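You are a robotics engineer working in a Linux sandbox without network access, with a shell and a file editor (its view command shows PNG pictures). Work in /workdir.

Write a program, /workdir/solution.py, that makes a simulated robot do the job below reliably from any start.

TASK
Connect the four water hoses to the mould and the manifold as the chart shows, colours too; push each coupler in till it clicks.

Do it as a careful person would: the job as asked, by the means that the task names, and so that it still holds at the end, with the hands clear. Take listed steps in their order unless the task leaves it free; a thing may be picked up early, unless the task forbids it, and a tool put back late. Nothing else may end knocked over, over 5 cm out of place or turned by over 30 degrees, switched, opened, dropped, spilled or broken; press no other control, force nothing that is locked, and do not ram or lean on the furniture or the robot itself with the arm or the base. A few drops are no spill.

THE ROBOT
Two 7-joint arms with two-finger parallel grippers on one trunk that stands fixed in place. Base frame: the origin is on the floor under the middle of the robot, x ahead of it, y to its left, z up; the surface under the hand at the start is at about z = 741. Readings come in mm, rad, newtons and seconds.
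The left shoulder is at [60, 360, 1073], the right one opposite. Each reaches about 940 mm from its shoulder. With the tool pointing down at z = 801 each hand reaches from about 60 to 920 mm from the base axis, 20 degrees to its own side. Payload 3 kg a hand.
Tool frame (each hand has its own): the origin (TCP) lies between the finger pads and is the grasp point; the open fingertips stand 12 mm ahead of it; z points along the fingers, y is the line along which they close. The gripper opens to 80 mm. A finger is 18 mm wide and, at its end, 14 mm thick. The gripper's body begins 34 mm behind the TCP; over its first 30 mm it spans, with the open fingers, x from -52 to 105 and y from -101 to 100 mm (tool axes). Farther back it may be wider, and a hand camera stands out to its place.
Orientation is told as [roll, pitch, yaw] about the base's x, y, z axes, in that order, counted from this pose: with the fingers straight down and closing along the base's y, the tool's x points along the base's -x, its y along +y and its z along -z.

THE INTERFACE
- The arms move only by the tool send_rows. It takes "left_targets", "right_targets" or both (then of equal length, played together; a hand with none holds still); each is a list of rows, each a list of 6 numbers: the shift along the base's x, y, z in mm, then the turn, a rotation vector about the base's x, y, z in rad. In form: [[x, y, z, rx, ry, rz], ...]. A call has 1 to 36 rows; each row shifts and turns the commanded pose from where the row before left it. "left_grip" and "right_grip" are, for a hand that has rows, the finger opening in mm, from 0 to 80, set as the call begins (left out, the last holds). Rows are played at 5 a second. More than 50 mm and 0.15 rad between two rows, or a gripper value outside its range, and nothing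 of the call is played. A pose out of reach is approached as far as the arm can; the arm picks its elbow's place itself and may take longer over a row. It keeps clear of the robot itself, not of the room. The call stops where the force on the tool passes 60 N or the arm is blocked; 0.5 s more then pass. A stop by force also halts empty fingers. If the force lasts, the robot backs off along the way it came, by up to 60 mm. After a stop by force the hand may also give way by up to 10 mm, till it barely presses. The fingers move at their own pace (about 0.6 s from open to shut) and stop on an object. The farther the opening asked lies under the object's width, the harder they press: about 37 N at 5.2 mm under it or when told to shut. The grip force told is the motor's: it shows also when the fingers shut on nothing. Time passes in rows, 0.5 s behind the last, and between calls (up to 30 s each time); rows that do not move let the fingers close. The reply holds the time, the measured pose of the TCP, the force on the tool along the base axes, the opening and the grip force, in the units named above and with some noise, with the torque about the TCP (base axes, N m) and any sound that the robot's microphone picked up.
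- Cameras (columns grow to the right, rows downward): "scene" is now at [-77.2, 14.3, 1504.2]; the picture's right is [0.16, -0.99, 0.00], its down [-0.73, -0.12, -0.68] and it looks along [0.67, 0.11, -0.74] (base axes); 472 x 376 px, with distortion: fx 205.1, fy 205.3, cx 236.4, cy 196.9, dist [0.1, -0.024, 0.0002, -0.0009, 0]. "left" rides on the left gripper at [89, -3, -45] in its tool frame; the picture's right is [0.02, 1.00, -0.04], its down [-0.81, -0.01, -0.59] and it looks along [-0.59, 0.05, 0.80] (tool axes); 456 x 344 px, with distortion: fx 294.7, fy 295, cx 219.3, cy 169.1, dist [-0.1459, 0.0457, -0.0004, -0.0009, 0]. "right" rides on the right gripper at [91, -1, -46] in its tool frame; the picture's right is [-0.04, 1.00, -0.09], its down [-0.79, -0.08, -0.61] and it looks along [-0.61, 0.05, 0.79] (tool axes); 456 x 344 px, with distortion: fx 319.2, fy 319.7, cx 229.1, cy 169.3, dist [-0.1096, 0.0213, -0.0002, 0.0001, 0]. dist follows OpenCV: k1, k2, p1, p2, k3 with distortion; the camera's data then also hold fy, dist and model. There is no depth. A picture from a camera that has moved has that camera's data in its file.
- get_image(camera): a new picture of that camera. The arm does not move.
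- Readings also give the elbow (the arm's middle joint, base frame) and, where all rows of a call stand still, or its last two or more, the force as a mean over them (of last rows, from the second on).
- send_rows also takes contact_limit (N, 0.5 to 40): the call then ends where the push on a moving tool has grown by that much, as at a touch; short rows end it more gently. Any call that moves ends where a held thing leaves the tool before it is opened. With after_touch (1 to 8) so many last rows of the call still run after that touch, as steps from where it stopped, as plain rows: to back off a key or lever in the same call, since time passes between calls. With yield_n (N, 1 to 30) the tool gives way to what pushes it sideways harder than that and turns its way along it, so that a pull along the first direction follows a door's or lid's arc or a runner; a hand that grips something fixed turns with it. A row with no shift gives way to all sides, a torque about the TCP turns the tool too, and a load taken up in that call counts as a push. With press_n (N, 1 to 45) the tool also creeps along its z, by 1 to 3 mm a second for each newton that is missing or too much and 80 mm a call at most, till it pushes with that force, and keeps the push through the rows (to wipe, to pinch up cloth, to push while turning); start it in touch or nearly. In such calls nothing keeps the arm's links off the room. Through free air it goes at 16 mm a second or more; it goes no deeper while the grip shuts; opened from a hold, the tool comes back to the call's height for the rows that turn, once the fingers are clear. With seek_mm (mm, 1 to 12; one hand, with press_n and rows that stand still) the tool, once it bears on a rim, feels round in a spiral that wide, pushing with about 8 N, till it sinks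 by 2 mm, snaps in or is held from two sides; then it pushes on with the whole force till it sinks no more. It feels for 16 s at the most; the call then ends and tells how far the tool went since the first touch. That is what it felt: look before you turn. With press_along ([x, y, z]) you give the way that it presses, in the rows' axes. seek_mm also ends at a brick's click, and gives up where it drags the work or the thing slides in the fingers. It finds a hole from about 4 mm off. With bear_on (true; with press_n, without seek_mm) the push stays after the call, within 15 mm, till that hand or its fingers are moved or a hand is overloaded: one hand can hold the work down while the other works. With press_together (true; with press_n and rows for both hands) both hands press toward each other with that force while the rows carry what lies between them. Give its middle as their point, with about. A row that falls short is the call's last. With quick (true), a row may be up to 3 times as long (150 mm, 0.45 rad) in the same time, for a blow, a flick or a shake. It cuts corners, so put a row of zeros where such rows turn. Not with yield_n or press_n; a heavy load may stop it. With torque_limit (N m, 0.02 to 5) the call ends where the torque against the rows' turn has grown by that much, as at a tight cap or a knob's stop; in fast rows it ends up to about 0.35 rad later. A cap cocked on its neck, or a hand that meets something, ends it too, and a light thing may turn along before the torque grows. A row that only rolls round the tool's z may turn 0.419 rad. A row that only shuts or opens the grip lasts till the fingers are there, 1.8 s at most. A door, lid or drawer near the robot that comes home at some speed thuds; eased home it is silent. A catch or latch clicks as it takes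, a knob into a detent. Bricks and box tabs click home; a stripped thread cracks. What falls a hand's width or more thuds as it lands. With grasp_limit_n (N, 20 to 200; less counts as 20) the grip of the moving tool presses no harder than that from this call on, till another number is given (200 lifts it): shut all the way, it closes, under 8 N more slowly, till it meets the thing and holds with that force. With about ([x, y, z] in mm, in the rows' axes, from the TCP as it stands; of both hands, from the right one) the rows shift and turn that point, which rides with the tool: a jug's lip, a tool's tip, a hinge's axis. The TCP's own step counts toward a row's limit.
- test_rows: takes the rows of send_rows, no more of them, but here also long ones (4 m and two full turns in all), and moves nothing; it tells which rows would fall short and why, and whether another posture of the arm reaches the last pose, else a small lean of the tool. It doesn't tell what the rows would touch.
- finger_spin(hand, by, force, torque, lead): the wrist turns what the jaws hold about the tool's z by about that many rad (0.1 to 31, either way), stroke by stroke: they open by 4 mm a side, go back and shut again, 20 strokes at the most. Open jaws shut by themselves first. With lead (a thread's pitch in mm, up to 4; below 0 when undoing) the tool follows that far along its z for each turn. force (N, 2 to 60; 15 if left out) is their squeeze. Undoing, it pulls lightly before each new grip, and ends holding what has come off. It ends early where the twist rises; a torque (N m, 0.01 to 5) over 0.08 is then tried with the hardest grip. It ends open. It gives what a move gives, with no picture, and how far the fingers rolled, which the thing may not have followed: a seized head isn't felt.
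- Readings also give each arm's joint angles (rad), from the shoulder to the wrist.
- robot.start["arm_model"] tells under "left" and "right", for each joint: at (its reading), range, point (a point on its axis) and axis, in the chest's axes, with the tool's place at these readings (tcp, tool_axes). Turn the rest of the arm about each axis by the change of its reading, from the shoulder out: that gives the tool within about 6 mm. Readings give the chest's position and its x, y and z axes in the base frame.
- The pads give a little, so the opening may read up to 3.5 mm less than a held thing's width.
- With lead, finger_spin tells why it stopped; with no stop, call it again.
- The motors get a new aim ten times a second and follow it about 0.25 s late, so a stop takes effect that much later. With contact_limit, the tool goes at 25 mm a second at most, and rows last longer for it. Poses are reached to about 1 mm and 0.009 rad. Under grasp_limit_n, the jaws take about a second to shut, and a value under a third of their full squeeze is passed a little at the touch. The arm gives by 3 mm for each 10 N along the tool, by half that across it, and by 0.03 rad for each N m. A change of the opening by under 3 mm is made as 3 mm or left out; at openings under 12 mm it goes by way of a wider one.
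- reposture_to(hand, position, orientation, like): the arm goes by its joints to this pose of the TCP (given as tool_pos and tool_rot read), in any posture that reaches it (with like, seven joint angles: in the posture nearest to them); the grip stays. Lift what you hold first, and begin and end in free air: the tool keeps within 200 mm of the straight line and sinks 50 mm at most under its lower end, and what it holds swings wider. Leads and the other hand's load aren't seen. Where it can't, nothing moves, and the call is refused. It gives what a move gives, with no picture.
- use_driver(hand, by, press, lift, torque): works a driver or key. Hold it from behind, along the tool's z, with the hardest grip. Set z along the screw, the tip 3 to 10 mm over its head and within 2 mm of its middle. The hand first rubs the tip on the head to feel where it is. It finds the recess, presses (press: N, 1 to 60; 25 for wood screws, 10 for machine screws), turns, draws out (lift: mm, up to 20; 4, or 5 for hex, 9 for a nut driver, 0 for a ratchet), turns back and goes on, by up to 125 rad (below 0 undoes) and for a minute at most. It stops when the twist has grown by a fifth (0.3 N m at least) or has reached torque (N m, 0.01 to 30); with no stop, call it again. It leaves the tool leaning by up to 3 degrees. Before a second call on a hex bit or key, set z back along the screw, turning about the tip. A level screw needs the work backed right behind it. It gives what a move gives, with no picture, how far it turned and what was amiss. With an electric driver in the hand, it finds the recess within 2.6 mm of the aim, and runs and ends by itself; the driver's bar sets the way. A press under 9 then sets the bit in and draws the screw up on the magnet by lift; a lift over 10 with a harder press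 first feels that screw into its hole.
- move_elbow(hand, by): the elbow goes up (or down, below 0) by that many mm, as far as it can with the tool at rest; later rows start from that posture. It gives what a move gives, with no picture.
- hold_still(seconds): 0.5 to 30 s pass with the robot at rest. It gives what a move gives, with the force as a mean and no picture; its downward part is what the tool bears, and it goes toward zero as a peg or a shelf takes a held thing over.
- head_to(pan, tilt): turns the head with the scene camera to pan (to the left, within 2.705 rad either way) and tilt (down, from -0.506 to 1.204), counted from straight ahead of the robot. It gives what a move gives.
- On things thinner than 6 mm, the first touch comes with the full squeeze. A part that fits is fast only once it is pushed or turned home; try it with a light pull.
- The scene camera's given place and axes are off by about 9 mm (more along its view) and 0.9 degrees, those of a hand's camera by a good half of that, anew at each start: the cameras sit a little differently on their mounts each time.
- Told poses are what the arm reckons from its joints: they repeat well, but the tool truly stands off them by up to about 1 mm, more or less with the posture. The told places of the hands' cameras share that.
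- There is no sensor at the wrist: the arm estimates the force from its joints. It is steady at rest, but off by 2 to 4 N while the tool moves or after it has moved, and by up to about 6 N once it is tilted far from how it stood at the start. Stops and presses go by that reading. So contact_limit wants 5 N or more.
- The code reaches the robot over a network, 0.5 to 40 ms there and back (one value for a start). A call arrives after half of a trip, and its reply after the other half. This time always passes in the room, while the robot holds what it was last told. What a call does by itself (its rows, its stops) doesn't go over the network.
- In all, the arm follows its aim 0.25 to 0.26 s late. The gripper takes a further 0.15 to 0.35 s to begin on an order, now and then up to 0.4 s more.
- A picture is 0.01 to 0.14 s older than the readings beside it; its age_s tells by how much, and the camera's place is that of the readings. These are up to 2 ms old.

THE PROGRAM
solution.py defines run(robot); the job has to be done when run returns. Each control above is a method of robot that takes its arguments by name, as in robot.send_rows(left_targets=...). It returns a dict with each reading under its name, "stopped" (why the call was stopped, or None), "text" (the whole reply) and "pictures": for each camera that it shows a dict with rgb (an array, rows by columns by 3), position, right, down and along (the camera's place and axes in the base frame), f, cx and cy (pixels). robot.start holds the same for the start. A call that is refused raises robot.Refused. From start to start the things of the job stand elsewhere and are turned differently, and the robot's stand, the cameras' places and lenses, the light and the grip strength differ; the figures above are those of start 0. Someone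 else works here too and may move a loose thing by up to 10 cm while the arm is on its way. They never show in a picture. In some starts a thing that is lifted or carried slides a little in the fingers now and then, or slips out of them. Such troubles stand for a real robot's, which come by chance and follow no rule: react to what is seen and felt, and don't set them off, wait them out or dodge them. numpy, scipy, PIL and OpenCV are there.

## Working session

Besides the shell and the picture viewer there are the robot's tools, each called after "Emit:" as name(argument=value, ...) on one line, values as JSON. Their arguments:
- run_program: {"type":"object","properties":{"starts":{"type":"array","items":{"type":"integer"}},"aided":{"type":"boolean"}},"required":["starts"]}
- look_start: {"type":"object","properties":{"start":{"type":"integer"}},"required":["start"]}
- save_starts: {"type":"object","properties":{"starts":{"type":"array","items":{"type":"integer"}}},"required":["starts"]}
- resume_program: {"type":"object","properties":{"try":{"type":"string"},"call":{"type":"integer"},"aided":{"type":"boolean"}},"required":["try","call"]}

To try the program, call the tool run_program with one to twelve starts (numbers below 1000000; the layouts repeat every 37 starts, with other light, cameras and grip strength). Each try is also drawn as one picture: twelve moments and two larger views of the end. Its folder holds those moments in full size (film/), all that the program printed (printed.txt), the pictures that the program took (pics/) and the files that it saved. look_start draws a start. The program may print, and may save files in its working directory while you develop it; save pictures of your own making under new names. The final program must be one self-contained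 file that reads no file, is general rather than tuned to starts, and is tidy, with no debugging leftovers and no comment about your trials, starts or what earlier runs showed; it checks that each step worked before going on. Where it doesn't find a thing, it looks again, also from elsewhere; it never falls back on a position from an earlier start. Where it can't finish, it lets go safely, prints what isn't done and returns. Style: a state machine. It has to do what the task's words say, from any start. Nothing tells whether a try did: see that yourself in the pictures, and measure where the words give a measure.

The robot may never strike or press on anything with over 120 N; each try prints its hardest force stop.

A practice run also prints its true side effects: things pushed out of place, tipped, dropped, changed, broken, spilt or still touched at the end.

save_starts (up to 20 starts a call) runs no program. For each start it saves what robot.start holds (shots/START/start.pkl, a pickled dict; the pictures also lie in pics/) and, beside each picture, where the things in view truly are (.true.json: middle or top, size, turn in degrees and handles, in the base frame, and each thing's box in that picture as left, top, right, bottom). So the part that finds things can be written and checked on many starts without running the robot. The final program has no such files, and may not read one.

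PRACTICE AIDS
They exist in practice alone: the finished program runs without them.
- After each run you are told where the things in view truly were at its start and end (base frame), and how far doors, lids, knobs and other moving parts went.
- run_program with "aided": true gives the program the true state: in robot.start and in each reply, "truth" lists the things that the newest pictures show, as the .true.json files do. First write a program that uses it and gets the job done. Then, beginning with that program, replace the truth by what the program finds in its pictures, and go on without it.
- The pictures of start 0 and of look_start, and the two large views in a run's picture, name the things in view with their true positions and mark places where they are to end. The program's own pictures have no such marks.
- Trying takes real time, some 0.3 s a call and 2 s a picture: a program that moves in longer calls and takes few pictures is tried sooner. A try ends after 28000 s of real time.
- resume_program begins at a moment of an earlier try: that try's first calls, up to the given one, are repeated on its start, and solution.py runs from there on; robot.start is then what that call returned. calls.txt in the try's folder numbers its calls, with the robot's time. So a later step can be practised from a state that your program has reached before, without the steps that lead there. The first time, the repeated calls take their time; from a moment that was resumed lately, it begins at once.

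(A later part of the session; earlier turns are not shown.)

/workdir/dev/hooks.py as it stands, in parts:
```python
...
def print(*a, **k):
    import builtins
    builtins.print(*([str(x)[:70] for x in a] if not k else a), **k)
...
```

View /workdir/v/m.png

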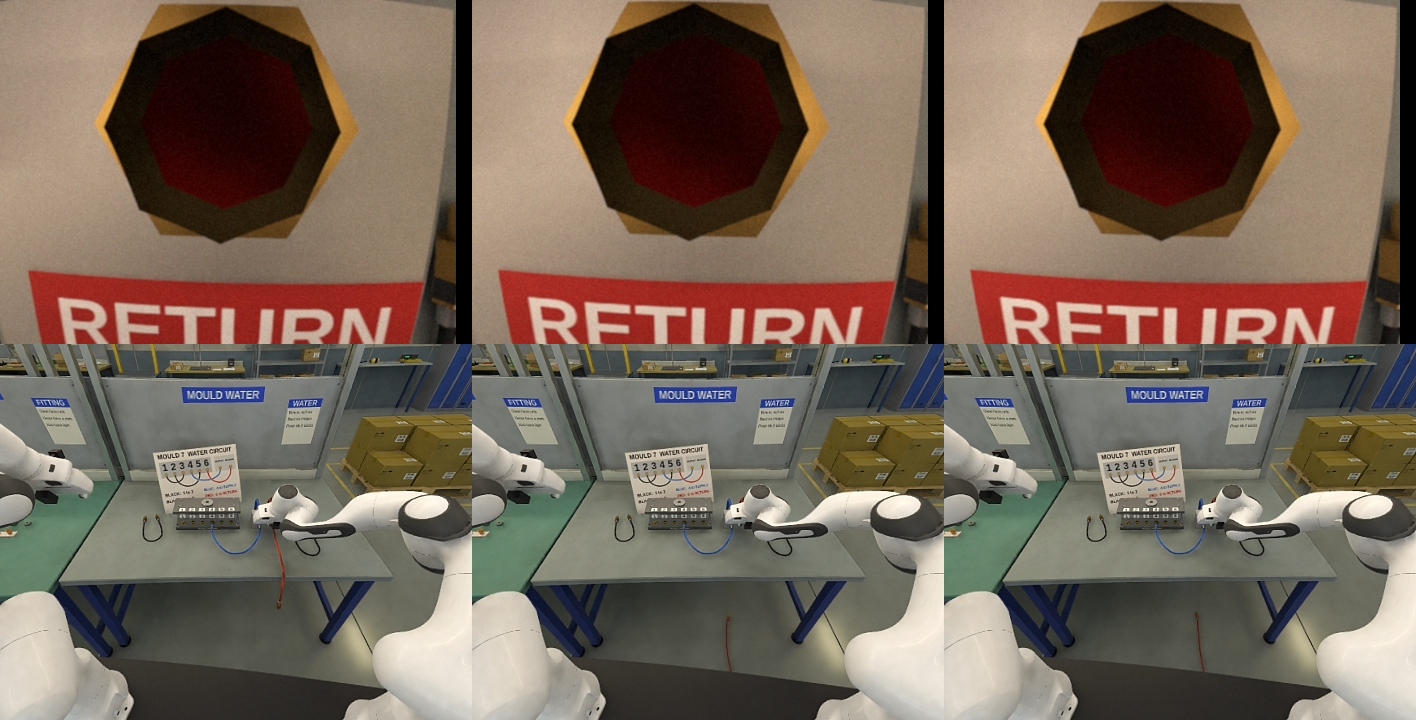

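```bash
cd /workdir && cp /tmp/sol_dev_034.py solution.py && cat src/58_chain.py src/60_plan.py
```

```text
# ---------------------------------------------------------------- how a hose follows the hand
# A hose is taken as a springy chain seen from above: a row of nodes x + iy in the
# station's frame, the first and the last of them its couplers.

NODES, MIDDLE, ENDS, LEG_STEPS = 15, 7, [0, 14], 16
BENDING, COUPLER_DRAG, HELD_DRAG = 1e7, 390.0, 1e6      # counted in the drag of 1 mm of hose on the bench
HANGING_BENDING = {"black": 1e7, "blue": 5e6, "red": 5e6}   # where it hangs from the hand, a long hose gives more
KEPT_BEND = {"black": 2.3, "blue": 0.7, "red": 0.7}     # the bend that a hose tends to, against the one it lies in


def link_angles(chains):
    return np.unwrap(np.angle(np.diff(chains)))


def relaxed_angles(chains, colour):
    """The links' angles, from the first on, where nothing strains the hose: it has a set bend in its middle."""
    angles = link_angles(chains)
    bend = np.clip(KEPT_BEND[colour] * (angles[..., -1:] - angles[..., :1]), -np.pi, np.pi)
    return bend * ndtr(np.linspace(-3.6, 3.6, NODES - 1))


def stepped(corners):
    """Rows of values at the corners of ways, as steps by rows."""
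    return np.concatenate([np.linspace(start, end, LEG_STEPS + 1)[1:] for start, end in zip(corners.T, corners.T[1:])])


def slide(chains, colour, bending, aims):
    """The chains at first and after each step; aims has each step's places of the held nodes, NaN for the others."""
    lengths, angles, relaxed = np.abs(np.diff(chains)), link_angles(chains), relaxed_angles(chains, colour)
    bends = np.diff(np.eye(NODES + 1)[2:], axis=0)
    spring = bending / lengths.mean() * bends.T @ bends
    held = ~np.isnan(aims[0])
    drag = np.where(held, HELD_DRAG, np.r_[COUPLER_DRAG, [lengths.mean()] * (NODES - 2), COUPLER_DRAG])

    history, slip = [chains], np.ones(chains.shape)
    slope = np.empty((len(chains), NODES, NODES + 1), complex)
    slope[..., :2] = 1, 1j
    for aim in aims:
        rest = np.where(held, aim, chains)
        for _ in range(4):
            slope[..., 2:] = np.tri(NODES, NODES - 1, -1) * (1j * np.diff(chains))[:, None]
            pull = (slope.conj() * (drag / np.maximum(slip, 0.3))[..., None]).swapaxes(1, 2)
            load = (pull @ (chains - rest)[..., None]).real + ((angles - relaxed) @ spring[2:])[..., None]
            change = np.linalg.solve((pull @ slope).real + spring, -load)[..., 0]
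            change /= np.maximum(np.abs(change[:, 2:]).max(1, keepdims=True) / 0.3, 1)
            angles = angles + change[:, 2:]
            chains = np.cumsum(np.c_[chains[:, 0] + change[:, :2] @ [1, 1j], lengths * np.exp(1j * angles)], axis=1)
            slip = np.abs(chains - rest)
        history.append(chains)
    return np.array(history)


# ---------------------------------------------------------------- choosing the next move

GRIP_BACK, GRIP_RISE, GRIP_OPENING = 4.0, 7.3, 29.0     # the TCP from a coupler's middle; the open fingers
LEANS, TOW_LEANS = np.radians([25, 33]), np.radians([0, 15, -15, 30])
SKEWS = np.radians([0, 25, -25, 50, -50])
RAKE_LEAN, RAKE_GAP = -28 * DEG, 15.0       # away from the mould; of the TCP behind the hose
CARRY_HEIGHT, LAY_HEIGHT = 95.0, 19.0
HOIST_HEIGHTS = np.array([45, 290, 290, 290, 215, 150, 60])     # up, across and down in an arc
STAGE_YS, ASIDE_YS = (-100, 320), [(-540, -460), (320, 400)]    # where hoisted hoses are laid
FREE_DEPTH = 130.0                  # from here to the front the hand may turn as it likes
CRAMPED_DEPTH = 80.0                # a hose nearer to the ports must not be shut in
ROOM = 7.0                          # that the hand keeps from fixed parts
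GOOD_ENOUGH, FAIR, HOPELESS = 1.1, 2.5, 30.0        # costs of moves
SHIFT_COST, HOIST_COST, RAKE_COST = 0.4, 1.0, 1.8
SHIFT_SAMPLES = 400
# Ways to a port: how deep they begin, how deep and how far aside they pass, the share of the turn made by then.
PLAIN_WAYS = [(FREE_DEPTH, FREE_DEPTH, 0, 1.0), (260, 260, 0, 0.5)]
ALL_WAYS = [(begin, depth, aside, share) for depth in (FREE_DEPTH, 190, 250, 310) for begin in {FREE_DEPTH, depth}
            for aside in (0, -100, 100, -200, 200) for share in (0.0, 0.5, 1.0)]


def grip_on(arm, coupler, heading, lean):
    """The pose that grips a coupler."""
    point = coupler.centre - GRIP_BACK * direction(coupler.heading) + GRIP_RISE * UP
    return arm.facing(point, heading, lean + coupler.rise * np.cos(heading - coupler.heading))


def pinch_on(arm, point, heading, lean, bench_z):
    """The pose that grips a hose at this point, the fingertips just clear of the bench."""
    lowest = bench_z + 1.3 + 12 * np.cos(lean) + 9 * abs(np.sin(lean))
    return arm.facing(at_height(point, max(point[2] + 1, lowest)), heading, lean)


@dataclass(eq=False)
class Hold:
    """A way to take a hose at a node of its chain: by a coupler, by a piece of the hose, or with neither to rake it."""
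    cost: float
    arm: Arm
    pose: Pose
    node: int
    kink: float = 0.0       # that the fingers put into the hose
    opening: float = 0.0
    coupler: Coupler = None
    piece: np.ndarray = None


@dataclass(eq=False)
class Move:
    """Take hold at grasp and follow route: to plug the coupler into port, or with no port to lay it down there."""
    cost: float
    planner: "Planner"
    hold: Hold
    grasp: Pose
    route: list
    port: int = None

    @property
    def poses(self):
        """The hand's whole way, from high over the grasp to where it lets go."""
        if self.port is None:
            end = self.route[-1].at(at_height(self.route[-1].point, self.planner.station.bench_z + LAY_HEIGHT))
        else:
            end = self.planner.plug_pose(self.hold, self.port)
        return [self.grasp.shifted(200 * UP), self.grasp, *self.route, end]


def best_moves(planners, shifts_made):
    """Moves, the best first; the more shifts were made in a row, the less another is wanted."""
    first, *others = sorted(planners, key=Planner.place_in_line)
    shift_cost = SHIFT_COST * (1 + shifts_made)
    for other in others:
        if other.hose in first.hose.burdens:
            yield from ranked(move for move in other.hoists_aside(shift_cost) if move.cost < FAIR)
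    moves = list(first.plugs())
    yield from ranked(move for move in moves if move.cost < GOOD_ENOUGH)
    moves = [move for move in moves if move.cost >= GOOD_ENOUGH] + list(first.relayings(shift_cost))
    yield from ranked(move for move in moves if move.cost < FAIR)
    moves = [move for move in moves if move.cost >= FAIR]
    for other in others:
        moves += other.moves_out_of_turn(first, shift_cost)
    yield from ranked(moves)


def ranked(moves):
    """The passable moves, the cheapest first, and only a few for each hold."""
    holds = []
    for move in sorted(moves, key=lambda move: move.cost):
        if move.cost < HOPELESS and holds.count(move.hold) < 3 and move.planner.is_passable(move):
            holds.append(move.hold)
            yield move


def is_inside(arch, places):
    """Whether the places lie between a connected hose and the ports."""
    return np.abs(np.angle((arch[1:] - places[..., None]) / (arch[:-1] - places[..., None])).sum(-1)) > np.pi


def gaps_to(targets, places):
    """How far each of the places is from the nearest target."""
    tree = KDTree(np.c_[targets.real, targets.imag])
    return tree.query(np.stack([places.real, places.imag], axis=-1))[0]


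class Planner:
    """Weighs the moves for one hose that is to join two ports, the left one first."""

    def __init__(self, hose, ports, others, station, seated, arms, failures, chance):
        self.hose, self.ports, self.station, self.seated = hose, ports, station, seated
        self.arms, self.failures, self.chance = arms, failures, chance
        self.nodes = np.r_[[hose.couplers[0].centre], resampled(hose.path, NODES - 2), [hose.couplers[1].centre]]
        self.chain = station.flat(self.nodes)
        self.seen_ends = [node for node, coupler in zip(ENDS, hose.couplers) if coupler in hose.in_sight]
        self.is_free_u = hose.colour == "black" and hose.anchor is None
        self.obstacles = np.concatenate([np.zeros(0)] + [station.flat(other.outline()) for other in others])
        self.loose_ends = np.array([station.flat(coupler.centre) for other in others for coupler in other.in_sight])
        self.arches = [station.flat(other.path) for other in others if not other.in_sight]
        self.depth = -self.chain.real.mean()

    def place_in_line(self):
        """First a begun hose, then the long ones from the top or from the ports out, then the black from the right."""
        if self.hose.colour == "black":
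            return self.hose.anchor is None, 2, self.chain.imag.mean()
        is_below = any(other.colour != "black" for other in self.hose.burdens)
        return self.hose.anchor is None, int(is_below and self.depth > CRAMPED_DEPTH), self.depth

    def moves_out_of_turn(self, first, base_cost):
        """Moves for this hose while the first in line cannot go on.

        They cost less if it lies in that one's way, and more if it would shut that one in at the ports.
        """
        loose_part = first.chain if first.hose.anchor is None else first.chain[:MIDDLE]
        in_the_way = (gaps_to(self.chain, loose_part).min() < 50
                      or (first.is_free_u and np.abs(self.chain.imag).min() < 220))
        if in_the_way and self.bend_holds():
            return self.hoists_aside(base_cost + 1.5)
        may_overtake = not self.is_free_u and (in_the_way or first.hose.anchor is None)
        extra = (2 if may_overtake else 6) + 5 * ramp(first.depth - CRAMPED_DEPTH, 20, -20)
        return [replace(move, cost=move.cost + extra) for move in [*self.plugs(), *self.relayings(base_cost)]]

    # ---- what the hand needs

    def room(self, arm, pose, opening=GRIP_OPENING, also_seated=()):
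        return self.station.room(arm.outline(pose, opening), [*self.seated, *also_seated])

    def leeway(self, pose, own=(), opening=GRIP_OPENING):
        """How far the open fingers keep from the other hoses, and from these points of the hose itself."""
        offsets = np.r_[self.obstacles, own] - self.station.flat(pose.point)
        offsets = offsets * np.exp(1j * (self.station.heading - pose.yaw))
        outside = np.maximum(np.abs(offsets.real) - 12, np.abs(offsets.imag) - opening / 2 - 14)
        return outside.min(initial=99) - HOSE_RADIUS

    def is_passable(self, move):
        """Whether the hand gets along the route; the first lift is made higher if that helps."""
        if all(map(move.hold.arm.within_reach, move.route)):
            for lift in (45.0, 115.0):
                move.route[0] = move.grasp.shifted(lift * UP)
                if all(self.room(move.hold.arm, pose, 20) > ROOM - 2 for pose in poses_along(move.route, 15, 0.15)):
                    return True
        return False

    def way_back(self, trail):
        """Poses that lead back along the trail till there is free bench under the hand."""
        for count in range(len(trail) - 1, 0, -1):
            for pose in poses_along([trail[count], trail[count - 1]], 15, 0.3):
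                if FREE_DEPTH - 5 < -self.station.flat(pose.point).real < BENCH_DEPTH - 35 and self.leeway(pose) > 12:
                    return trail[count:-1][::-1] + [pose]
        return trail[:-1][::-1]

    # ---- where the hose can be taken

    def failures_at(self, pose):
        return sum(np.linalg.norm(pose.point - point) < 15 for point in self.failures)

    def hold(self, arm, node, side, skew, lean):
        """The hold at a node with the hand turned by side and skew; None if there is no room for it."""
        coupler, piece, cost = dict(zip(ENDS, self.hose.couplers)).get(node), None, 0.7 * abs(skew)
        if coupler:
            pose = grip_on(arm, coupler, coupler.heading + side + skew, lean)
        else:
            piece = resampled(self.nodes[node - 1:node + 2], 9)[2:-2]
            heading = heading_of(piece[-1] - piece[0]) + side + skew
            pose = pinch_on(arm, self.nodes[node], heading, lean, self.station.bench_z)
            cost += 0.25 + 0.03 * min(node, NODES - 1 - node) + 0.7 * abs(lean)
        opening = max(((GRIP_OPENING if coupler else 18) + 18 * abs(np.sin(skew))) / np.cos(skew), GRIP_OPENING)
        far_parts = self.hose.outline(beyond=70, from_share=node / (NODES - 1))
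        leeway = self.leeway(pose, self.station.flat(far_parts), opening)
        failures = self.failures_at(pose)
        if leeway > -2 and failures < 2 and arm.within_reach(pose) and self.room(arm, pose, opening) > ROOM:
            cost += 0.4 * ramp(leeway, 6, -2) + failures + np.linalg.norm(pose.point - arm.shoulder) / 4000
            return Hold(cost, arm, pose, node, 0.0 if coupler else skew, opening, coupler, piece)
        return None

    def holds(self, nodes, leans, skews, sides=(0, np.pi)):
        """The plainest hold that there is for each node, arm and side."""
        found = [next(filter(None, (self.hold(arm, node, side, skew, lean) for skew in skews for lean in leans)), None)
                 for node, arm, side in itertools.product(nodes, self.arms, sides)]
        return list(filter(None, found))

    def nodes_within(self, nodes, depth):
        return [node for node in nodes if -self.chain[node].real < depth]

    def bend_holds(self):
        nodes = self.nodes_within(range(MIDDLE - 1, MIDDLE + 2), BENCH_DEPTH + 35) if self.is_free_u else []
        return self.holds(nodes, TOW_LEANS[:3], SKEWS[:3]) + self.holds(nodes, TOW_LEANS[3:], SKEWS[:3])

    # ---- what comes of a move

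    def pairing(self, chain, anchor):
        """(port, turn) for the first and the last coupler that leave the hose in a plain arc, with least turning."""
        first_angle, *_, last_angle = link_angles(chain)
        options = []
        for (first, last), bend in ((self.ports, np.pi), (self.ports[::-1], -np.pi)):
            for whole_turns in (-1, 0, 1) if anchor is None else (0,) if anchor == last else ():
                turn = wrap(-last_angle) + 2 * np.pi * whole_turns
                options.append(((first, turn + last_angle - first_angle - bend), (last, turn)))
        return min(options, key=lambda ends: sum(turn ** 2 for _, turn in ends))

    def awkwardness(self, chain, anchor):
        """How hard it would be to take the chain's first coupler and plug it in."""
        station = self.station
        port, turn = self.pairing(chain, anchor)[0]
        couplers = Coupler("", station.spot(chain[0], HEX_FLAT), station.heading - turn), station.seated_coupler(port)
        grips = {arm: [grip_on(arm, coupler, coupler.heading, LEANS[0]) for coupler in couplers] for arm in self.arms}
        served = any(all(arm.within_reach(grip, EASY_SPAN) for grip in grips[arm])
                     for arm in self.arms if arm.can_face(couplers[0].heading))
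        arm, grip = self.arms[0], grips[self.arms[0]][0]
        margin = min(10 + 0.2 * np.abs(self.chain[ENDS] - chain[0]).min(), 30)
        tightest = min(self.room(arm, grip, also_seated=[anchor]) - ROOM, self.leeway(grip, chain[4:]) + 2)
        cost = ((not served) + ramp(tightest, margin, 0) + ramp(tightest, 0, -40) + 2 * ramp(abs(turn), 2.4, 4.4)
                + 2 * ramp(-chain[0].real, BENCH_DEPTH - 15 - margin, BENCH_DEPTH + 10))
        return cost * (1.5 if anchor is None else 3)

    def risks(self, history, held):
        """For each chain, the cost of what may go amiss on its way."""
        ends, ys = history[..., ENDS], self.station.port_ys
        depth, steps = -ends.real, np.diff(ends, axis=0)
        doubt = np.minimum(0.1 * np.cumsum(np.abs(steps), axis=0), 50)
        over_edge = ramp((depth[1:] + doubt).max(0) - np.maximum(depth[0] + 3, BENCH_DEPTH - 35), 0, 50)
        port_gap = np.where((ends.imag > ys.min() - 55) & (ends.imag < ys.max() + 70), np.minimum(depth, 40), 40)
        into_ports = ramp(port_gap[0] - port_gap.min(0), 5, 40)
        towed = np.maximum((steps * np.exp(-1j * np.angle(history[1:, :, [1, -2]] - ends[1:]))).real, 0).sum(0)
        pushed = np.abs(steps).sum(0) - towed
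        over_hoses = (np.abs(steps) * (gaps_to(self.obstacles, ends[1:]) < 15)).sum(0)
        trailing = np.abs(held[:, None] - ENDS) > 3
        angles = link_angles(history[1:])
        curl = np.ptp(angles, axis=2)
        strain = np.abs(np.diff(angles - relaxed_angles(history[0], self.hose.colour)))
        kink = (ramp(strain.max((0, 2)), 32 * DEG, 66 * DEG)
                + 2 * ramp(curl.max(0) - np.maximum(curl[0], 215 * DEG), 0, 100 * DEG))
        overhang = ramp(-history[-1].real.min(1), BENCH_DEPTH, BENCH_DEPTH + 100)
        crowding = 0.5 * ramp(gaps_to(self.loose_ends, history[-1]).min(1), 50, 25)
        of_ends = 5 * over_edge + into_ports + towed / 2000 + pushed / 200 + over_hoses / 100
        return ((of_ends * trailing).sum(1) + 2 * kink + overhang + crowding
                + HOPELESS * self.overstretched(history, held))

    def overstretched(self, history, held):
        """For each chain, whether it would pull at its seated coupler."""
        if self.hose.anchor is None:
            return False
        pull = np.abs(history[:, np.arange(len(held)), held] - self.chain[-2])
        length = np.cumsum(np.abs(np.diff(self.chain))[-2::-1])[::-1][held]
        return pull.max(0) > np.maximum(length - 35, pull[0] + 3)

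    def follow(self, chains, held, places, turns=None):
        """The history of chains whose held nodes are led through places; with turns, the first link turns so."""
        aims = np.full((LEG_STEPS * (places.shape[1] - 1), *chains.shape), np.nan, complex)
        aims[:, np.arange(len(chains)), held] = stepped(places)
        if turns is not None:
            aims[..., 1] = aims[..., 0] + (chains[:, 1] - chains[:, 0]) * np.exp(1j * stepped(turns))
        if self.hose.anchor is not None:
            aims[..., -2:] = self.chain[-2:]
        colour = self.hose.colour
        return slide(chains, colour, BENDING if turns is None else HANGING_BENDING[colour], aims)

    def plug_ways(self, chains, ways):
        """For each chain, (cost, port, places, turns) of each of the ways to plug its first coupler in."""
        ports, places, turns = [], [], []
        for chain in chains:
            port, turn = self.pairing(chain, self.hose.anchor)[0]
            start, mouth = chain[0], 1j * self.station.port_ys[port]
            for begin, depth, aside, share in ways:
                ports.append(port)
                places.append([start, complex(min(start.real, -begin), start.imag), mouth + complex(-depth, aside),
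                               mouth - FREE_DEPTH, mouth - HEX_FRONT])
                turns.append(turn * np.array([0, 0, share, 1, 1]))
        places, turns, held = np.array(places), np.array(turns), np.zeros(len(ports), int)
        history = self.follow(np.repeat(chains, len(ways), axis=0), held, places, turns)
        costs = self.risks(history, held) + np.hypot(np.abs(np.diff(places)), 60 * np.diff(turns)).sum(1) / 3000
        if self.hose.anchor is None:
            costs += [self.awkwardness(chain[::-1], port) for chain, port in zip(history[-1], ports)]
        options = list(zip(costs, ports, places[:, :-1], turns[:, :-1]))
        return [options[first:first + len(ways)] for first in range(0, len(options), len(ways))]

    # ---- the moves

    def moves(self, cost, hold, places, turns, port=None, heights=CARRY_HEIGHT):
        """The move that leads a hold through the places with these turns, if the wrist allows it."""
        arm, heading = hold.arm, wrap(hold.arm.heading(hold.pose))
        for start in (heading, heading + 2 * np.pi * arm.side):
            if all(map(arm.can_face, start + turns)):
                grasp = arm.facing(hold.pose.point, start, hold.pose.pitch)
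                route = [arm.facing(self.station.spot(place, height), start + turn, grasp.pitch)
                         for place, turn, height in np.broadcast(places, turns, heights)]
                return [Move(cost + hold.cost, self, hold, grasp, route, port)]
        return []

    def plugs(self):
        """Moves that plug a coupler in."""
        for node, holds in itertools.groupby(self.holds(self.seen_ends, LEANS, [0], [0]), key=lambda hold: hold.node):
            options = self.plug_ways([self.chain[::-1] if node else self.chain], ALL_WAYS)[0]
            for hold, (cost, port, places, turns) in itertools.product(holds, options):
                if hold.arm.within_reach(self.plug_pose(hold, port)):
                    stretch = np.linalg.norm(self.station.ports[port] - hold.arm.shoulder)
                    yield from self.moves(cost + stretch / 4000, hold, places, turns, port)

    def plug_pose(self, hold, port):
        return grip_on(hold.arm, self.station.seated_coupler(port, gap=-12), self.station.heading, hold.pose.pitch)

    def relayings(self, base_cost):
        """Moves that lay the hose elsewhere, weighed by how well it could be plugged in from there."""
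        return [*self.shifts(base_cost), *self.hoists(base_cost, STAGE_YS, to_plug=True), *self.rakings(base_cost)]

    def rakings(self, base_cost):
        """Moves that draw a hose out with the fingertips, if it lies too near the ports to be gripped."""
        station = self.station
        if self.hose.anchor is not None or self.is_free_u or self.depth > CRAMPED_DEPTH:
            return
        for node, arm in itertools.product(self.nodes_within(range(2, NODES - 2), FREE_DEPTH - 30), self.arms):
            start = self.chain[node] + RAKE_GAP
            pose, end = (pinch_on(arm, station.spot(place, 0), station.heading + arm.side * np.pi, lean,
                                  station.bench_z + 1)
                         for place, lean in ((start, RAKE_LEAN), (complex(-FREE_DEPTH, start.imag), 0.0)))
            failures = self.failures_at(pose)
            if failures < 2 and arm.within_reach(pose) and self.room(arm, pose, 0) > ROOM:
                cost = RAKE_COST + failures + start.real / 200 + np.linalg.norm(pose.point - arm.shoulder) / 4000
                yield Move(base_cost + cost, self, Hold(cost, arm, pose, node), pose, [pose, end])

    def hoists_aside(self, base_cost):
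        return self.hoists(base_cost, ASIDE_YS[int(self.chain.imag.mean() > -150)], to_plug=False)

    def hoists(self, base_cost, ys, to_plug):
        """Moves that lift a U-shaped hose clear by its bend, set its couplers down between ys and lay it out."""
        holds = self.bend_holds()
        if not holds:
            return
        angles = relaxed_angles(self.chain, self.hose.colour)
        shape = np.cumsum(np.r_[0, np.abs(np.diff(self.chain)) * np.exp(1j * np.pi * angles / abs(angles[-1]))])
        shape -= shape[ENDS].mean()
        shape *= -abs(shape[MIDDLE]) / shape[MIDDLE]
        landings = -np.arange(70, 200, 25) + 1j * np.arange(*ys, 20)[:, None]
        results = landings.reshape(-1, 1, 1) + np.exp(1j * DEG * np.arange(-75, 91, 15))[:, None] * shape
        on_bench = (results.real > 5 - BENCH_DEPTH) & (results.imag > BENCH_SIDES[0]) & (results.imag < BENCH_SIDES[1])
        results = results[on_bench.all(2)]
        ends, gaps = results[:, ENDS], gaps_to(self.obstacles, results)
        splayed = -ends.real.mean(1) + 0.85 * np.ptp(ends.real, axis=1)
        costs = (base_cost + 3 * ramp(splayed, BENCH_DEPTH - 45, BENCH_DEPTH)
                 + ramp(gaps[:, ENDS].min(1), 55, 10) + 0.5 * ramp(gaps.min(1), 30, 5))
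        costs += self.prospects(results) if to_plug else ramp(gaps.min(1), 150, 0) + np.ptp(ends.real, axis=1) / 300
        for hold in holds:
            node, start = hold.node, self.chain[hold.node]
            entry = complex(np.clip(start.real, -190, -FREE_DEPTH), start.imag)
            for cost, result in zip(costs, results):
                landing, goal = result[ENDS].mean(), result[node]
                turn = np.angle((result[node + 1] - result[node - 1]) / (self.chain[node + 1] - self.chain[node - 1]))
                places = [start, entry, complex(min(landing.real, -FREE_DEPTH), landing.imag), landing, landing,
                          0.3 * landing + 0.7 * goal, goal]
                yield from self.moves(cost + 0.5 * abs(node - MIDDLE), hold, places, turn * (np.arange(7) > 1),
                                      heights=HOIST_HEIGHTS)

    def shifts(self, base_cost):
        """Moves that tow the hose over the bench."""
        nodes = range(2, NODES - 2 if self.hose.anchor is None else MIDDLE + 2)
        holds = self.holds(self.nodes_within(nodes, BENCH_DEPTH - 10), TOW_LEANS, SKEWS)
        holds += self.holds(self.seen_ends, [*LEANS, *TOW_LEANS[:3]], SKEWS) * (1 + len(holds) // 6)
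        if not holds:
            return
        holds = self.chance.choice(holds, SHIFT_SAMPLES)
        held = np.array([hold.node for hold in holds])
        places = np.array([self.shift_places(self.chain[node]) for node in held])
        history = self.follow(np.tile(self.chain, (len(holds), 1)), held, places)
        angles = link_angles(history)[:, np.arange(len(holds)), np.minimum(held, NODES - 2)]
        turns = (np.unwrap(angles, axis=0) - angles[0])[::LEG_STEPS].T
        results = self.follow(history[-1], held, np.full((len(holds), 2), np.nan))[-1]
        prospects = self.prospects(results)
        if self.is_free_u and not self.bend_holds():
            bends = results[:, MIDDLE]
            hoisting = HOIST_COST + 2 * ramp(-bends.real, 150, 90) + 2 * ramp(gaps_to(self.obstacles, bends), 60, 30)
            prospects = np.minimum(prospects, hoisting)
        costs = (base_cost + self.risks(history, held) + np.abs(np.diff(places)).sum(1) / 3000
                 + ramp(np.abs(results - history[-1]).max(1), 8, 50) + 6 * self.hooked_arches(places) + prospects)
        for cost, hold, way, turning in zip(costs, holds, places, turns):
            if abs(way[-1] - way[0]) > 30:
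                yield from self.moves(cost, hold, way, (turning - hold.kink) * [0, 0, 1, 1])

    def hooked_arches(self, places):
        """For each way, how many connected hoses it would drag along if this hose lies under them."""
        insides = [is_inside(arch, stepped(places)) for arch in self.arches
                   if not is_inside(arch, self.chain[ENDS]).any()]
        return sum(inside[0] & ~inside.all(0) for inside in insides)

    def shift_places(self, start):
        """The corners of a random way from start to the free bench."""
        ys = [start.imag, *self.station.port_ys[list(self.ports)]]
        goal = complex(-self.chance.uniform(FREE_DEPTH, BENCH_DEPTH - 35),
                       np.clip(self.chance.uniform(min(ys) - 300, max(ys) + 300), *BENCH_SIDES))
        detours = np.maximum(self.chance.uniform(-200, 200, 2), 0)
        entry = complex(max(min(start.real, -FREE_DEPTH - detours[0]), 45 - BENCH_DEPTH), start.imag)
        middle = (entry + goal) / 2
        return [start, entry, complex(min(middle.real, -FREE_DEPTH - detours[1]), middle.imag), goal]

    def prospects(self, chains):
        """For each chain, the cost of going on from there."""
        if self.hose.anchor is not None:
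            flopping = ramp(-chains.real.min(1), BENCH_DEPTH - 55, BENCH_DEPTH - 30)
            return flopping + [self.awkwardness(chain, self.hose.anchor) for chain in chains]
        either_end = np.r_[chains, chains[:, ::-1]]
        costs = [self.awkwardness(chain, None) + min(cost for cost, *_ in options)
                 for chain, options in zip(either_end, self.plug_ways(either_end, PLAIN_WAYS))]
        return np.reshape(costs, (2, -1)).min(0)
```

```bash
cd /workdir && cat > solution.py <<'EOF'
import numpy as np
def run(robot):
    def show(tag, o): print(tag, o.get('right_tool_pos'), o.get('right_tool_rot'), o.get('right_force'), o.get('right_wrist_torque'), o.get('right_width'), o.get('heard'), o.get('stopped'))
    show('start', robot.start)
    R=[[0.0]*6]; d=np.array([np.cos(.105),np.sin(.105),0])
    for i in range(2):
        o=robot.send_rows(right_targets=[[*(-0.8*d),0,0,0]]+R*3); show('back', o)
    o=robot.send_rows(right_targets=R*5, right_grip=29); show('open', o)
    o=robot.send_rows(right_targets=R*15); show('rest', o)
    robot.get_image(camera='scene')
EOF
```

```text
(no output)
```

Emit:
resume_program(try="033_start36", call=218)

```text
start 36: the program ran to its end; ended at 388 s after 5 calls; force stops 0; side effects: ww red hose a on the floor; ww red hose b on the floor; picture: runs/036_start36/film.png
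truly, at the start (base frame, mm): blue water hose middle [628.0, 65.0, 753.0]; blue hose coupler middle [595.0, 277.0, 754.0], turned -4.0 degrees; blue hose coupler middle [753.0, -111.0, 754.0], turned -136.0 degrees; red water hose middle [605.0, 69.0, 750.0]; red hose coupler middle [717.0, 253.0, 754.0], turned -41.0 degrees; red hose coupler middle [594.0, -144.0, 754.0], turned -168.0 degrees; black water hose middle [724.0, 444.0, 750.0]; black hose coupler middle [816.0, 515.0, 754.0], turned -76.0 degrees; black hose coupler middle [836.0, 454.0, 754.0], turned -60.0 degrees; black water hose middle [704.0, -322.0, 750.0]; black hose coupler middle [801.0, -252.0, 754.0], turned -76.0 degrees; black hose coupler middle [826.0, -354.0, 754.0], turned -86.0 degrees
truly, at the end (base frame, mm): blue water hose middle [656.0, 14.0, 778.0]; blue hose coupler middle [751.0, 140.0, 797.0], turned -84.0 degrees; red water hose middle [475.0, -185.0, 12.0]; black water hose middle [724.0, 444.0, 750.0]; black hose coupler middle [816.0, 515.0, 754.0], turned -76.0 degrees; black hose coupler middle [836.0, 454.0, 754.0], turned -60.0 degrees; black water hose middle [704.0, -322.0, 750.0]; black hose coupler middle [801.0, -252.0, 754.0], turned -76.0 degrees
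start [781.2, -156.4, 803.6] [0.009, 0.422, -3.023] [-9.6, 1.0, -0.5] [-0.14, 0.09, -0.15] 18.6 None None
back [781.1, -156.5, 803.7] [0.009, 0.426, -3.023] [-7.2, 1.3, -0.9] [-0.15, 0.05, -0.15] 18.6 None None
back [780.9, -156.7, 803.6] [0.009, 0.428, -3.023] [-3.4, 1.4, -2.7] [-0.17, 0.06, -0.17] 18.6 None None
open [781.4, -156.4, 804.1] [0.009, 0.428, -3.023] [-1.4, 2.7, 0.6] [-0.23, 0.05, -0.22] 28.6 thud, thud None
rest [781.4, -156.5, 804.1] [0.009, 0.428, -3.023] [-1.4, 2.6, 0.5] [-0.23, 0.04, -0.23] 28.6 None None
```

```bash
cd /workdir; cat > solution.py <<'EOF'
import numpy as np
def run(robot):
    def show(tag, o): print(tag, o.get('right_tool_pos'), o.get('right_force'), o.get('right_width'), o.get('right_grasp_force'), o.get('heard'), o.get('stopped'))
    show('start', robot.start)
    R=[[0.0]*6]; d=np.array([np.cos(.105),np.sin(.105),0])
    for lim in (70, 150):
        o=robot.send_rows(right_targets=R*8, right_grip=0, grasp_limit_n=lim); show(f'lim{lim}', o)
    for i in range(12):
        o=robot.send_rows(right_targets=[[*(1.0*d),0,0,0]]+R*2); show('push', o)
        if o.get('heard'): break
EOF
```

```text
(no output)
```

Emit:
resume_program(try="033_start36", call=212)

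```text
start 36: the program ran to its end; ended at 387 s after 14 calls; force stops 0; side effects: ww red hose b is still touched; picture: runs/037_start36/film.png
truly, at the start (base frame, mm): blue water hose middle [628.0, 65.0, 753.0]; blue hose coupler middle [595.0, 277.0, 754.0], turned -4.0 degrees; blue hose coupler middle [753.0, -111.0, 754.0], turned -136.0 degrees; red water hose middle [605.0, 69.0, 750.0]; red hose coupler middle [717.0, 253.0, 754.0], turned -41.0 degrees; red hose coupler middle [594.0, -144.0, 754.0], turned -168.0 degrees; black water hose middle [724.0, 444.0, 750.0]; black hose coupler middle [816.0, 515.0, 754.0], turned -76.0 degrees; black hose coupler middle [836.0, 454.0, 754.0], turned -60.0 degrees; black water hose middle [704.0, -322.0, 750.0]; black hose coupler middle [801.0, -252.0, 754.0], turned -76.0 degrees; black hose coupler middle [826.0, -354.0, 754.0], turned -86.0 degrees
truly, at the end (base frame, mm): blue water hose middle [656.0, 14.0, 778.0]; blue hose coupler middle [751.0, 140.0, 797.0], turned -84.0 degrees; red water hose middle [578.0, -180.0, 745.0]; red hose coupler middle [468.0, -190.0, 589.0], turned 72.0 degrees; black water hose middle [724.0, 444.0, 750.0]; black hose coupler middle [816.0, 515.0, 754.0], turned -76.0 degrees; black hose coupler middle [836.0, 454.0, 754.0], turned -60.0 degrees; black water hose middle [704.0, -322.0, 750.0]; black hose coupler middle [801.0, -252.0, 754.0], turned -76.0 degrees
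start [776.9, -157.2, 804.6] [-2.1, 1.3, -1.5] 18.6 62.0 None stopped in row 3 (right hand): it sank and bears again, or is held from two sides; the commanded pose is now the measured one
lim70 [777.0, -157.1, 804.6] [-4.6, 0.8, -0.6] 18.6 62.0 None None
lim150 [777.0, -157.1, 804.6] [-4.6, 0.7, -0.6] 18.6 62.0 None None
push [777.0, -156.9, 804.6] [-8.2, -0.3, 0.0] 18.6 62.3 None None
push [777.1, -156.9, 804.6] [-11.9, -1.4, 0.5] 18.6 61.7 None None
push [777.1, -156.9, 804.6] [-11.9, -1.4, 0.5] 18.6 61.9 None None
push [777.1, -156.9, 804.5] [-15.2, -2.3, 1.0] 18.6 61.8 None None
push [777.2, -156.8, 804.4] [-18.6, -3.2, 1.5] 18.6 62.1 None None
push [777.3, -156.8, 804.3] [-22.0, -4.0, 2.2] 18.6 62.6 None None
push [777.3, -156.8, 804.3] [-25.2, -4.8, 2.7] 18.6 62.0 None None
push [777.4, -156.8, 804.2] [-28.5, -5.6, 3.2] 18.6 62.4 None None
push [777.8, -156.5, 804.1] [-31.5, -6.4, 4.6] 18.6 61.9 None None
push [778.7, -156.5, 803.8] [-31.5, -6.0, 2.9] 18.6 62.0 None None
push [779.8, -156.3, 803.8] [-32.6, -6.9, 0.8] 18.6 62.1 None None
push [780.5, -156.4, 803.8] [-32.9, -7.4, 1.3] 18.6 62.0 None None
```

```bash
cd /workdir && cat > /tmp/jam.py <<'EOF'
import numpy as np
SIDE, LIM = 4.0, 20
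def run(robot):
    d=np.array([np.cos(.105),np.sin(.105),0]); l=np.array([-d[1],d[0],0]); A=np.array([d,l,[0,0,1]]); p0=np.array(robot.start['right_tool_pos'])
    def show(tag, o): print(tag, (A@(o.get('right_tool_pos')-p0)).round(1), (A@o.get('right_force')).round(0), o.get('right_width'), o.get('right_grasp_force'), o.get('heard'), o.get('stopped'))
    R=[[0.0]*6]
    o=robot.send_rows(right_targets=[[*(SIDE/4*l),0,0,0]]*4+R*3, right_grip=0, grasp_limit_n=LIM); show('side', o)
    for i in range(9):
        o=robot.send_rows(right_targets=[[*(-2.0*d),0,0,0]]*2+R); show('back', o)
        if o.get('heard') or o.get('stopped'): break
    robot.get_image(camera='right')
EOF
cp /tmp/jam.py solution.py
```

```text
(no output)
```

Emit:
resume_program(try="033_start36", call=218)

```text
start 36: the program ran to its end; ended at 392 s after 11 calls; force stops 0; side effects: ww red hose b is still touched; picture: runs/038_start36/film.png
truly, at the start (base frame, mm): blue water hose middle [628.0, 65.0, 753.0]; blue hose coupler middle [595.0, 277.0, 754.0], turned -4.0 degrees; blue hose coupler middle [753.0, -111.0, 754.0], turned -136.0 degrees; red water hose middle [605.0, 69.0, 750.0]; red hose coupler middle [717.0, 253.0, 754.0], turned -41.0 degrees; red hose coupler middle [594.0, -144.0, 754.0], turned -168.0 degrees; black water hose middle [724.0, 444.0, 750.0]; black hose coupler middle [816.0, 515.0, 754.0], turned -76.0 degrees; black hose coupler middle [836.0, 454.0, 754.0], turned -60.0 degrees; black water hose middle [704.0, -322.0, 750.0]; black hose coupler middle [801.0, -252.0, 754.0], turned -76.0 degrees; black hose coupler middle [826.0, -354.0, 754.0], turned -86.0 degrees
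truly, at the end (base frame, mm): blue water hose middle [656.0, 14.0, 778.0]; blue hose coupler middle [751.0, 140.0, 797.0], turned -84.0 degrees; blue hose coupler middle [776.0, -91.0, 797.0], turned -84.0 degrees; red water hose middle [557.0, -181.0, 732.0]; red hose coupler middle [477.0, -189.0, 554.0], turned 63.0 degrees; red hose coupler middle [747.0, -156.0, 798.0], turned -84.0 degrees; black water hose middle [724.0, 444.0, 750.0]; black hose coupler middle [816.0, 515.0, 754.0], turned -76.0 degrees; black hose coupler middle [836.0, 454.0, 754.0], turned -60.0 degrees; black water hose middle [704.0, -322.0, 750.0]; black hose coupler middle [801.0, -252.0, 754.0], turned -76.0 degrees
side [0.1 0.2 0. ] [-12.  -4.   0.] 19.0 21.5 None None
back [-0.9  0.2  0.2] [-0. -3. -2.] 19.0 21.3 None None
back [-5.   0.2  0.3] [ 0. -3. -1.] 19.0 21.1 None None
back [-9.5  0.4  0.4] [-1. -5. -3.] 19.0 21.7 None None
back [-14.1   4.1   1.1] [-0.  3. -0.] 19.2 21.5 None None
back [-17.9   4.6   0.6] [ 1.  1. -1.] 19.2 21.6 None None
back [-22.1   3.3   0.2] [ 1.  1. -1.] 19.0 21.7 None None
back [-26.4   3.4   0.9] [1. 0. 0.] 19.0 21.3 None None
back [-30.1   3.9   0.2] [ 1.  1. -1.] 19.0 21.2 None None
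back [-34.2   4.3   0.6] [ 2.  1. -1.] 19.0 21.9 None None
```

```bash
cd /workdir && cp /tmp/sol_033_final.py /tmp/keep.py; ./build.sh final; cat dev/why.py; ls dev; cat src/55_survey.py; ls runs | cut -d_ -f1 | uniq -c | tr '\n' ';'
```

```text
"""why.py folder i ... : what the planner makes of survey i"""
import sys; sys.path.insert(0,'/workdir/dev')
from offline import *
def setup(folder,i):
    d=load(sorted(glob.glob(f'/workdir/runs/{folder}/sv*.pkl'))[i])
    J=S.Job.__new__(S.Job); J.station=d['st']; J.circuit=CIRCUIT; J.seated=d['seated']; J.arms=ARMS; J.failures=d['failures']; J.chance=np.random.default_rng(0)
    return d,J,J.plan_for(S.Bench(d['pics'],d['st'],d['seated']))
def show(m):
    st=m.planner.station
    return f"{m.cost:.1f} {m.hold.arm.name[0].upper()} {m.planner.hose.colour} n{m.hold.node} port {m.port} lean {m.grasp.pitch/DEG:.0f} open {m.hold.opening:.0f} "+' '.join(f"{st.flat(p.point).real:.0f},{st.flat(p.point).imag:.0f}@{(m.hold.arm.heading(p)-st.heading)/DEG:.0f}" for p in m.route)
def ease(m): a=m.hold.arm; return a.linkage.ease(S.PARK_POSTURES,[a.park,*m.poses]).max()
if __name__=='__main__':
    ims=[]
    for a in sys.argv[1:]:
        if not a.lstrip('-').isdigit(): folder=a; continue
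        d,J,Ps=setup(folder,int(a)); print('==',folder,a,d['seated']); im=mosaic(d)
        for P in Ps: cline(im,P.chain,(255,255,255))
        P=min(Ps,key=S.Planner.place_in_line)
        print(P.hose.colour,P.hose.anchor,'len %.0f'%S.length_of(P.hose.path),'holds',[(h.arm.name[0],h.node) for h in P.holds(P.seen_ends,S.LEANS,[0],[0])],sorted({h.node for h in P.holds([*P.seen_ends,*range(2,13)],S.TOW_LEANS,S.SKEWS)}))
        for name,ms in (('plug',list(P.plugs())),('relay',P.relayings(.4))):
            ms.sort(key=lambda m:m.cost); print(' ',name,len(ms))
            for m in ms[:1]: print('    raw',show(m),P.is_passable(m))
            for m in S.itertools.islice(S.ranked(ms),3): print('    ok ',show(m),'ease %.2f'%ease(m))
        for k,m in enumerate(S.itertools.islice(S.best_moves(Ps,0),80)):
            if ease(m)>=.15:
                print('  chosen',k,show(m)); cline(im,np.array([d['st'].flat(p.point) for p in m.route]),(0,255,255)); cline(im,predict(m.planner,m),(0,255,0)); break
        cv2.putText(im,f'{folder[9:]} #{a}',(4,14),0,.5,(0,255,255),1); ims.append(im)
    mont(ims,3)
cases.py
collect.py
err.py
err2.py
fin.py
fitm.py
hooks.py
hs.py
kin.py
lg.sh
lib.py
ll.py
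mv.py
near.py
near2.py
offline.py
old_plan.py
pinch.py
post.py
resume39.py
resume45.py
snap.py
sub.py
sv.py
why.py
# ---------------------------------------------------------------- the bench

@dataclass(eq=False)
class Hose:
    """A hose with its path from the first coupler's tail to the second's."""
    path: np.ndarray
    couplers: list
    in_sight: list          # the couplers that were seen lying loose
    anchor: int = None      # the port in which the second coupler sits
    burdens: list = None    # the loose hoses that lie on it

    def __post_init__(self):
        self.path = resampled(self.path, round(length_of(self.path) / LINK) + 1)

    @property
    def colour(self):
        return self.couplers[0].colour

    def outline(self, beyond=-1.0, from_share=0.0):
        """Points within a hose's radius of its surface; only those so far beyond a share of its length."""
        count = len(self.path)
        kept = np.abs(np.arange(count) - from_share * (count - 1)) * LINK > beyond
        body = np.r_[box_corners((HEX_REAR, -3, HEX_FRONT), (-6, 6), [0]), [(TIP - 4, 0, 0)]]
        return np.concatenate([self.path[kept]] + [coupler.centre + body @ coupler.axes.T
                                                   for coupler, keep in zip(self.couplers, kept[[0, -1]]) if keep])


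def length_of(path):
    return np.linalg.norm(np.diff(path, axis=0), axis=1).sum()


def resampled(path, count):
    """So many evenly spaced points along the path."""
    along = np.r_[0, np.cumsum(np.linalg.norm(np.diff(path, axis=0), axis=1))]
    return np.stack([np.interp(np.linspace(0, along[-1], count), along, column) for column in path.T], axis=1)


def joined(one, other, length):
    """(misfit, path) of a hose of about this length that was traced from both its ends."""
    gaps = np.linalg.norm((one[:, None] - other)[..., :2], axis=2)
    lengths = LINK * np.add.outer(np.arange(len(one)), np.arange(len(other))) + gaps
    opposed = unit(np.gradient(one, axis=0)) @ unit(np.gradient(other, axis=0)).T
    misfit = gaps + 0.5 * np.abs(lengths - length) + 25 * (1 + opposed)
    first, second = np.unravel_index(misfit.argmin(), misfit.shape)
    return misfit.min(), np.r_[one[:first + 1], other[second::-1]]


def prolonged(path, length):
    """The path, carried straight on till it is this long."""
    ahead = direction(heading_of(path[-1] - path[-4]))
    return np.r_[path, [path[-1] + max(length - length_of(path), 1.0) * ahead]]


def locate_hose(pictures, colour, piece, bench_z):
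    """The shift that brings a short piece of hose to where the pictures show it, or None."""
    across = unit(np.cross(UP, piece[-1] - piece[0]))
    lowest = bench_z + HOSE_RADIUS - piece[:, 2].mean()
    shifts = plane_grid(np.zeros(3), across, UP, np.arange(-18, 19), np.arange(max(lowest, -30), 30)).reshape(-1, 3)
    score = np.min([picture.sample(cv2.GaussianBlur(picture.maps[colour], (0, 0), 3.5), piece + shifts[:, None]).mean(1)
                    for picture in pictures], axis=0)
    return shifts[score.argmax()] if score.max() > 0.35 else None


def seat_gap(pictures, station, port, colour):
    """How far a coupler of this colour stands out from its seat in the port, and how clearly it shows (0 to 1)."""
    gaps = np.arange(-3, 15, 0.25)
    top = station.ports[port] + 7.5 * UP - HEX_FRONT * station.inward
    picture = max(pictures, key=lambda picture: unit(picture.centre - top)[2])

    def share(name, rear, front):
        strips = [plane_grid(top + aside * station.left, station.inward, -station.inward,
                             np.arange(rear, front, 0.5), gaps) for aside in (-5, 0, 5)]
        return np.mean([picture.sample(picture.maps[name], strip).mean(1) for strip in strips], axis=0)

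    score = (share("brass", BAND_FRONT, BAND_FRONT + 10) + share(colour, BAND_REAR + 2, BAND_FRONT - 2)
             - share("brass", BAND_REAR + 2, BAND_FRONT - 2)) / 2
    return gaps[score > score.max() - 0.03].mean(), score.max()


class Bench:
    """The couplers and hoses that pictures taken from above show."""

    def __init__(self, pictures, station, seated):
        self.station, self.views, found = station, [], []
        for picture in pictures:
            hidden = np.maximum(station.cover(picture, seated), cv2.dilate(picture.finger_cover(), np.ones((15, 15))))
            clear = np.pad(1 - hidden[2:-2, 2:-2], 2)
            inks = {colour: cv2.GaussianBlur(picture.maps[colour], (0, 0), 1.3) for colour in COLOURS}
            self.views.append((picture, {colour: np.dstack([ink * clear, clear]) for colour, ink in inks.items()}))
            found += [(score - np.linalg.norm((coupler.centre - picture.centre)[:2]) / 1500, coupler)
                      for score, coupler in find_couplers(picture, station.bench_z + HEX_FLAT, hidden)
                      if -BENCH_DEPTH - 40 < station.flat(coupler.centre).real < 2 * CHART_DEPTH]

        self.couplers = []
        for _, coupler in sorted(found, key=lambda entry: -entry[0]):
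            known = [other.colour for other in self.couplers] + list(seated.values())
            if known.count(coupler.colour) < 2 * HOSES.count(coupler.colour) and not any(
                    self._same(coupler, other) for other in self.couplers):
                self.couplers.append(coupler)

    def _same(self, one, other):
        """Whether one is the other seen again; with no hose at its tail, it may be the other's tip beside a hose."""
        alike = one.colour == other.colour and abs(wrap(one.heading - other.heading)) < 20 * DEG
        is_bare = self.ink(one.colour, one.point(TAIL - np.arange(6, 40, 4)) - 3 * UP).mean() < 0.15
        return np.linalg.norm(one.centre - other.centre) < (30 if is_bare else 17 if alike else 14)

    def ink(self, colour, points):
        """How well the pictures that see these points agree that a hose of this colour is there."""
        total = np.zeros((len(points), 2))
        for picture, layers in self.views:
            if np.linalg.norm((points[0] - picture.centre)[:2]) < 480:
                total += picture.sample(layers[colour], points[None])[0]
        return total[:, 0] / np.maximum(total[:, 1], 0.5)

    def trace(self, coupler):
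        """Follow a hose through space from its coupler as far as it is seen; points every LINK mm."""
        turns, climbs = (v.ravel() for v in np.meshgrid(np.arange(-24, 25, 4) * DEG, (0.0, -3.0, 3.0)))
        effort = 0.4 + 2.5 * turns ** 2 + 0.01 * np.abs(climbs)
        lowest = self.station.bench_z + HOSE_RADIUS
        paths, headings, scores = coupler.point(TAIL)[None, None], np.array([coupler.heading + np.pi]), np.zeros(1)
        best, best_score = None, -np.inf
        for count in range(int(1.1 * HOSE_LENGTHS[coupler.colour] / LINK)):
            parent, choice = np.divmod(np.arange(len(paths) * len(turns)), len(turns))
            ahead = headings[parent] + turns[choice]
            points = paths[parent, -1] + np.c_[LINK * np.cos(ahead), LINK * np.sin(ahead), climbs[choice]]
            points[:, 2] = np.maximum(points[:, 2], lowest)
            fresh = np.linalg.norm(paths[:, :-4] - paths[:, -1:], axis=2).min(1, initial=99) > 6
            total = (scores[parent] + self.ink(coupler.colour, points) * fresh[parent] - effort[choice]
                     - (points[:, 2] - lowest) / 1500)
            order = np.argsort(-total)[:2000]
            cells = np.c_[points[order] // 3, ahead[order] // (10 * DEG)]
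            kept = order[np.sort(np.unique(cells, axis=0, return_index=True)[1])[:250]]
            paths = np.concatenate([paths[parent[kept]], points[kept, None]], axis=1)
            headings, scores = ahead[kept], total[kept]
            if scores[0] > best_score or count < 4:
                best, best_score = paths[0], scores[0]
            elif scores[0] < best_score - 3:
                break
        return best

    def lies_under(self, hose, other):
        """Whether the hose is hidden where the other one crosses it."""
        path = resampled(hose.path, 200)
        crossing = path[KDTree(resampled(other.path, 200)[:, :2]).query(path[:, :2])[0] < 5]
        return other is not hose and len(crossing) > 0 and self.ink(hose.colour, crossing).min() < 0.6

    def connected_hose(self, colour, ports):
        couplers = [self.station.seated_coupler(port, colour) for port in ports]
        return Hose(joined(*map(self.trace, couplers), HOSE_LENGTHS[colour])[1], couplers, [])

    def loose_hoses(self, colour, anchors, free_hoses):
        """The hoses of one colour: one from each of the anchor ports, and so many that lie free."""
        loose = [coupler for coupler in self.couplers if coupler.colour == colour]
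        ports = {self.station.seated_coupler(port, colour): port for port in anchors}
        traces = {coupler: self.trace(coupler) for coupler in [*loose, *ports]}
        joins = {(one, other): joined(traces[one], traces[other], HOSE_LENGTHS[colour])
                 for one, other in itertools.permutations(traces, 2)}
        count = len(anchors)
        padded = loose + [None] * (count + 2 * free_hoses - len(loose))
        pairings = [list(zip(order, ports)) + list(zip(order[count::2], order[count + 1::2]))
                    for order in itertools.permutations(padded)]
        for pair in min(pairings, key=lambda pairs: sum(joins[pair][0] if pair in joins else 70 for pair in pairs)):
            one, other = pair
            if pair in joins:
                path = joins[pair][1]
            elif one or other:
                other = one or other
                path = prolonged(traces[other], HOSE_LENGTHS[colour])[::-1]
                heading = heading_of(path[0] - path[1])
                one = Coupler(colour, path[0] - TAIL * direction(heading), heading)
            else:
                continue
            yield Hose(path, [one, other], [coupler for coupler in (one, other) if coupler in loose], ports.get(other))


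      1 003;      1 004;      1 005;      3 006;      1 007;      1 008;      2 009;     12 010;      2 011;      2 012;      4 013;      2 014;      6 015;      6 016;     12 017;      1 019;     10 020;     12 021;     12 022;     12 023;      6 024;      2 025;      1 026;      1 027;      1 028;      2 029;     10 030;      4 032;     10 033;      3 034;      1 035;      1 036;      1 037;      1 038;
```

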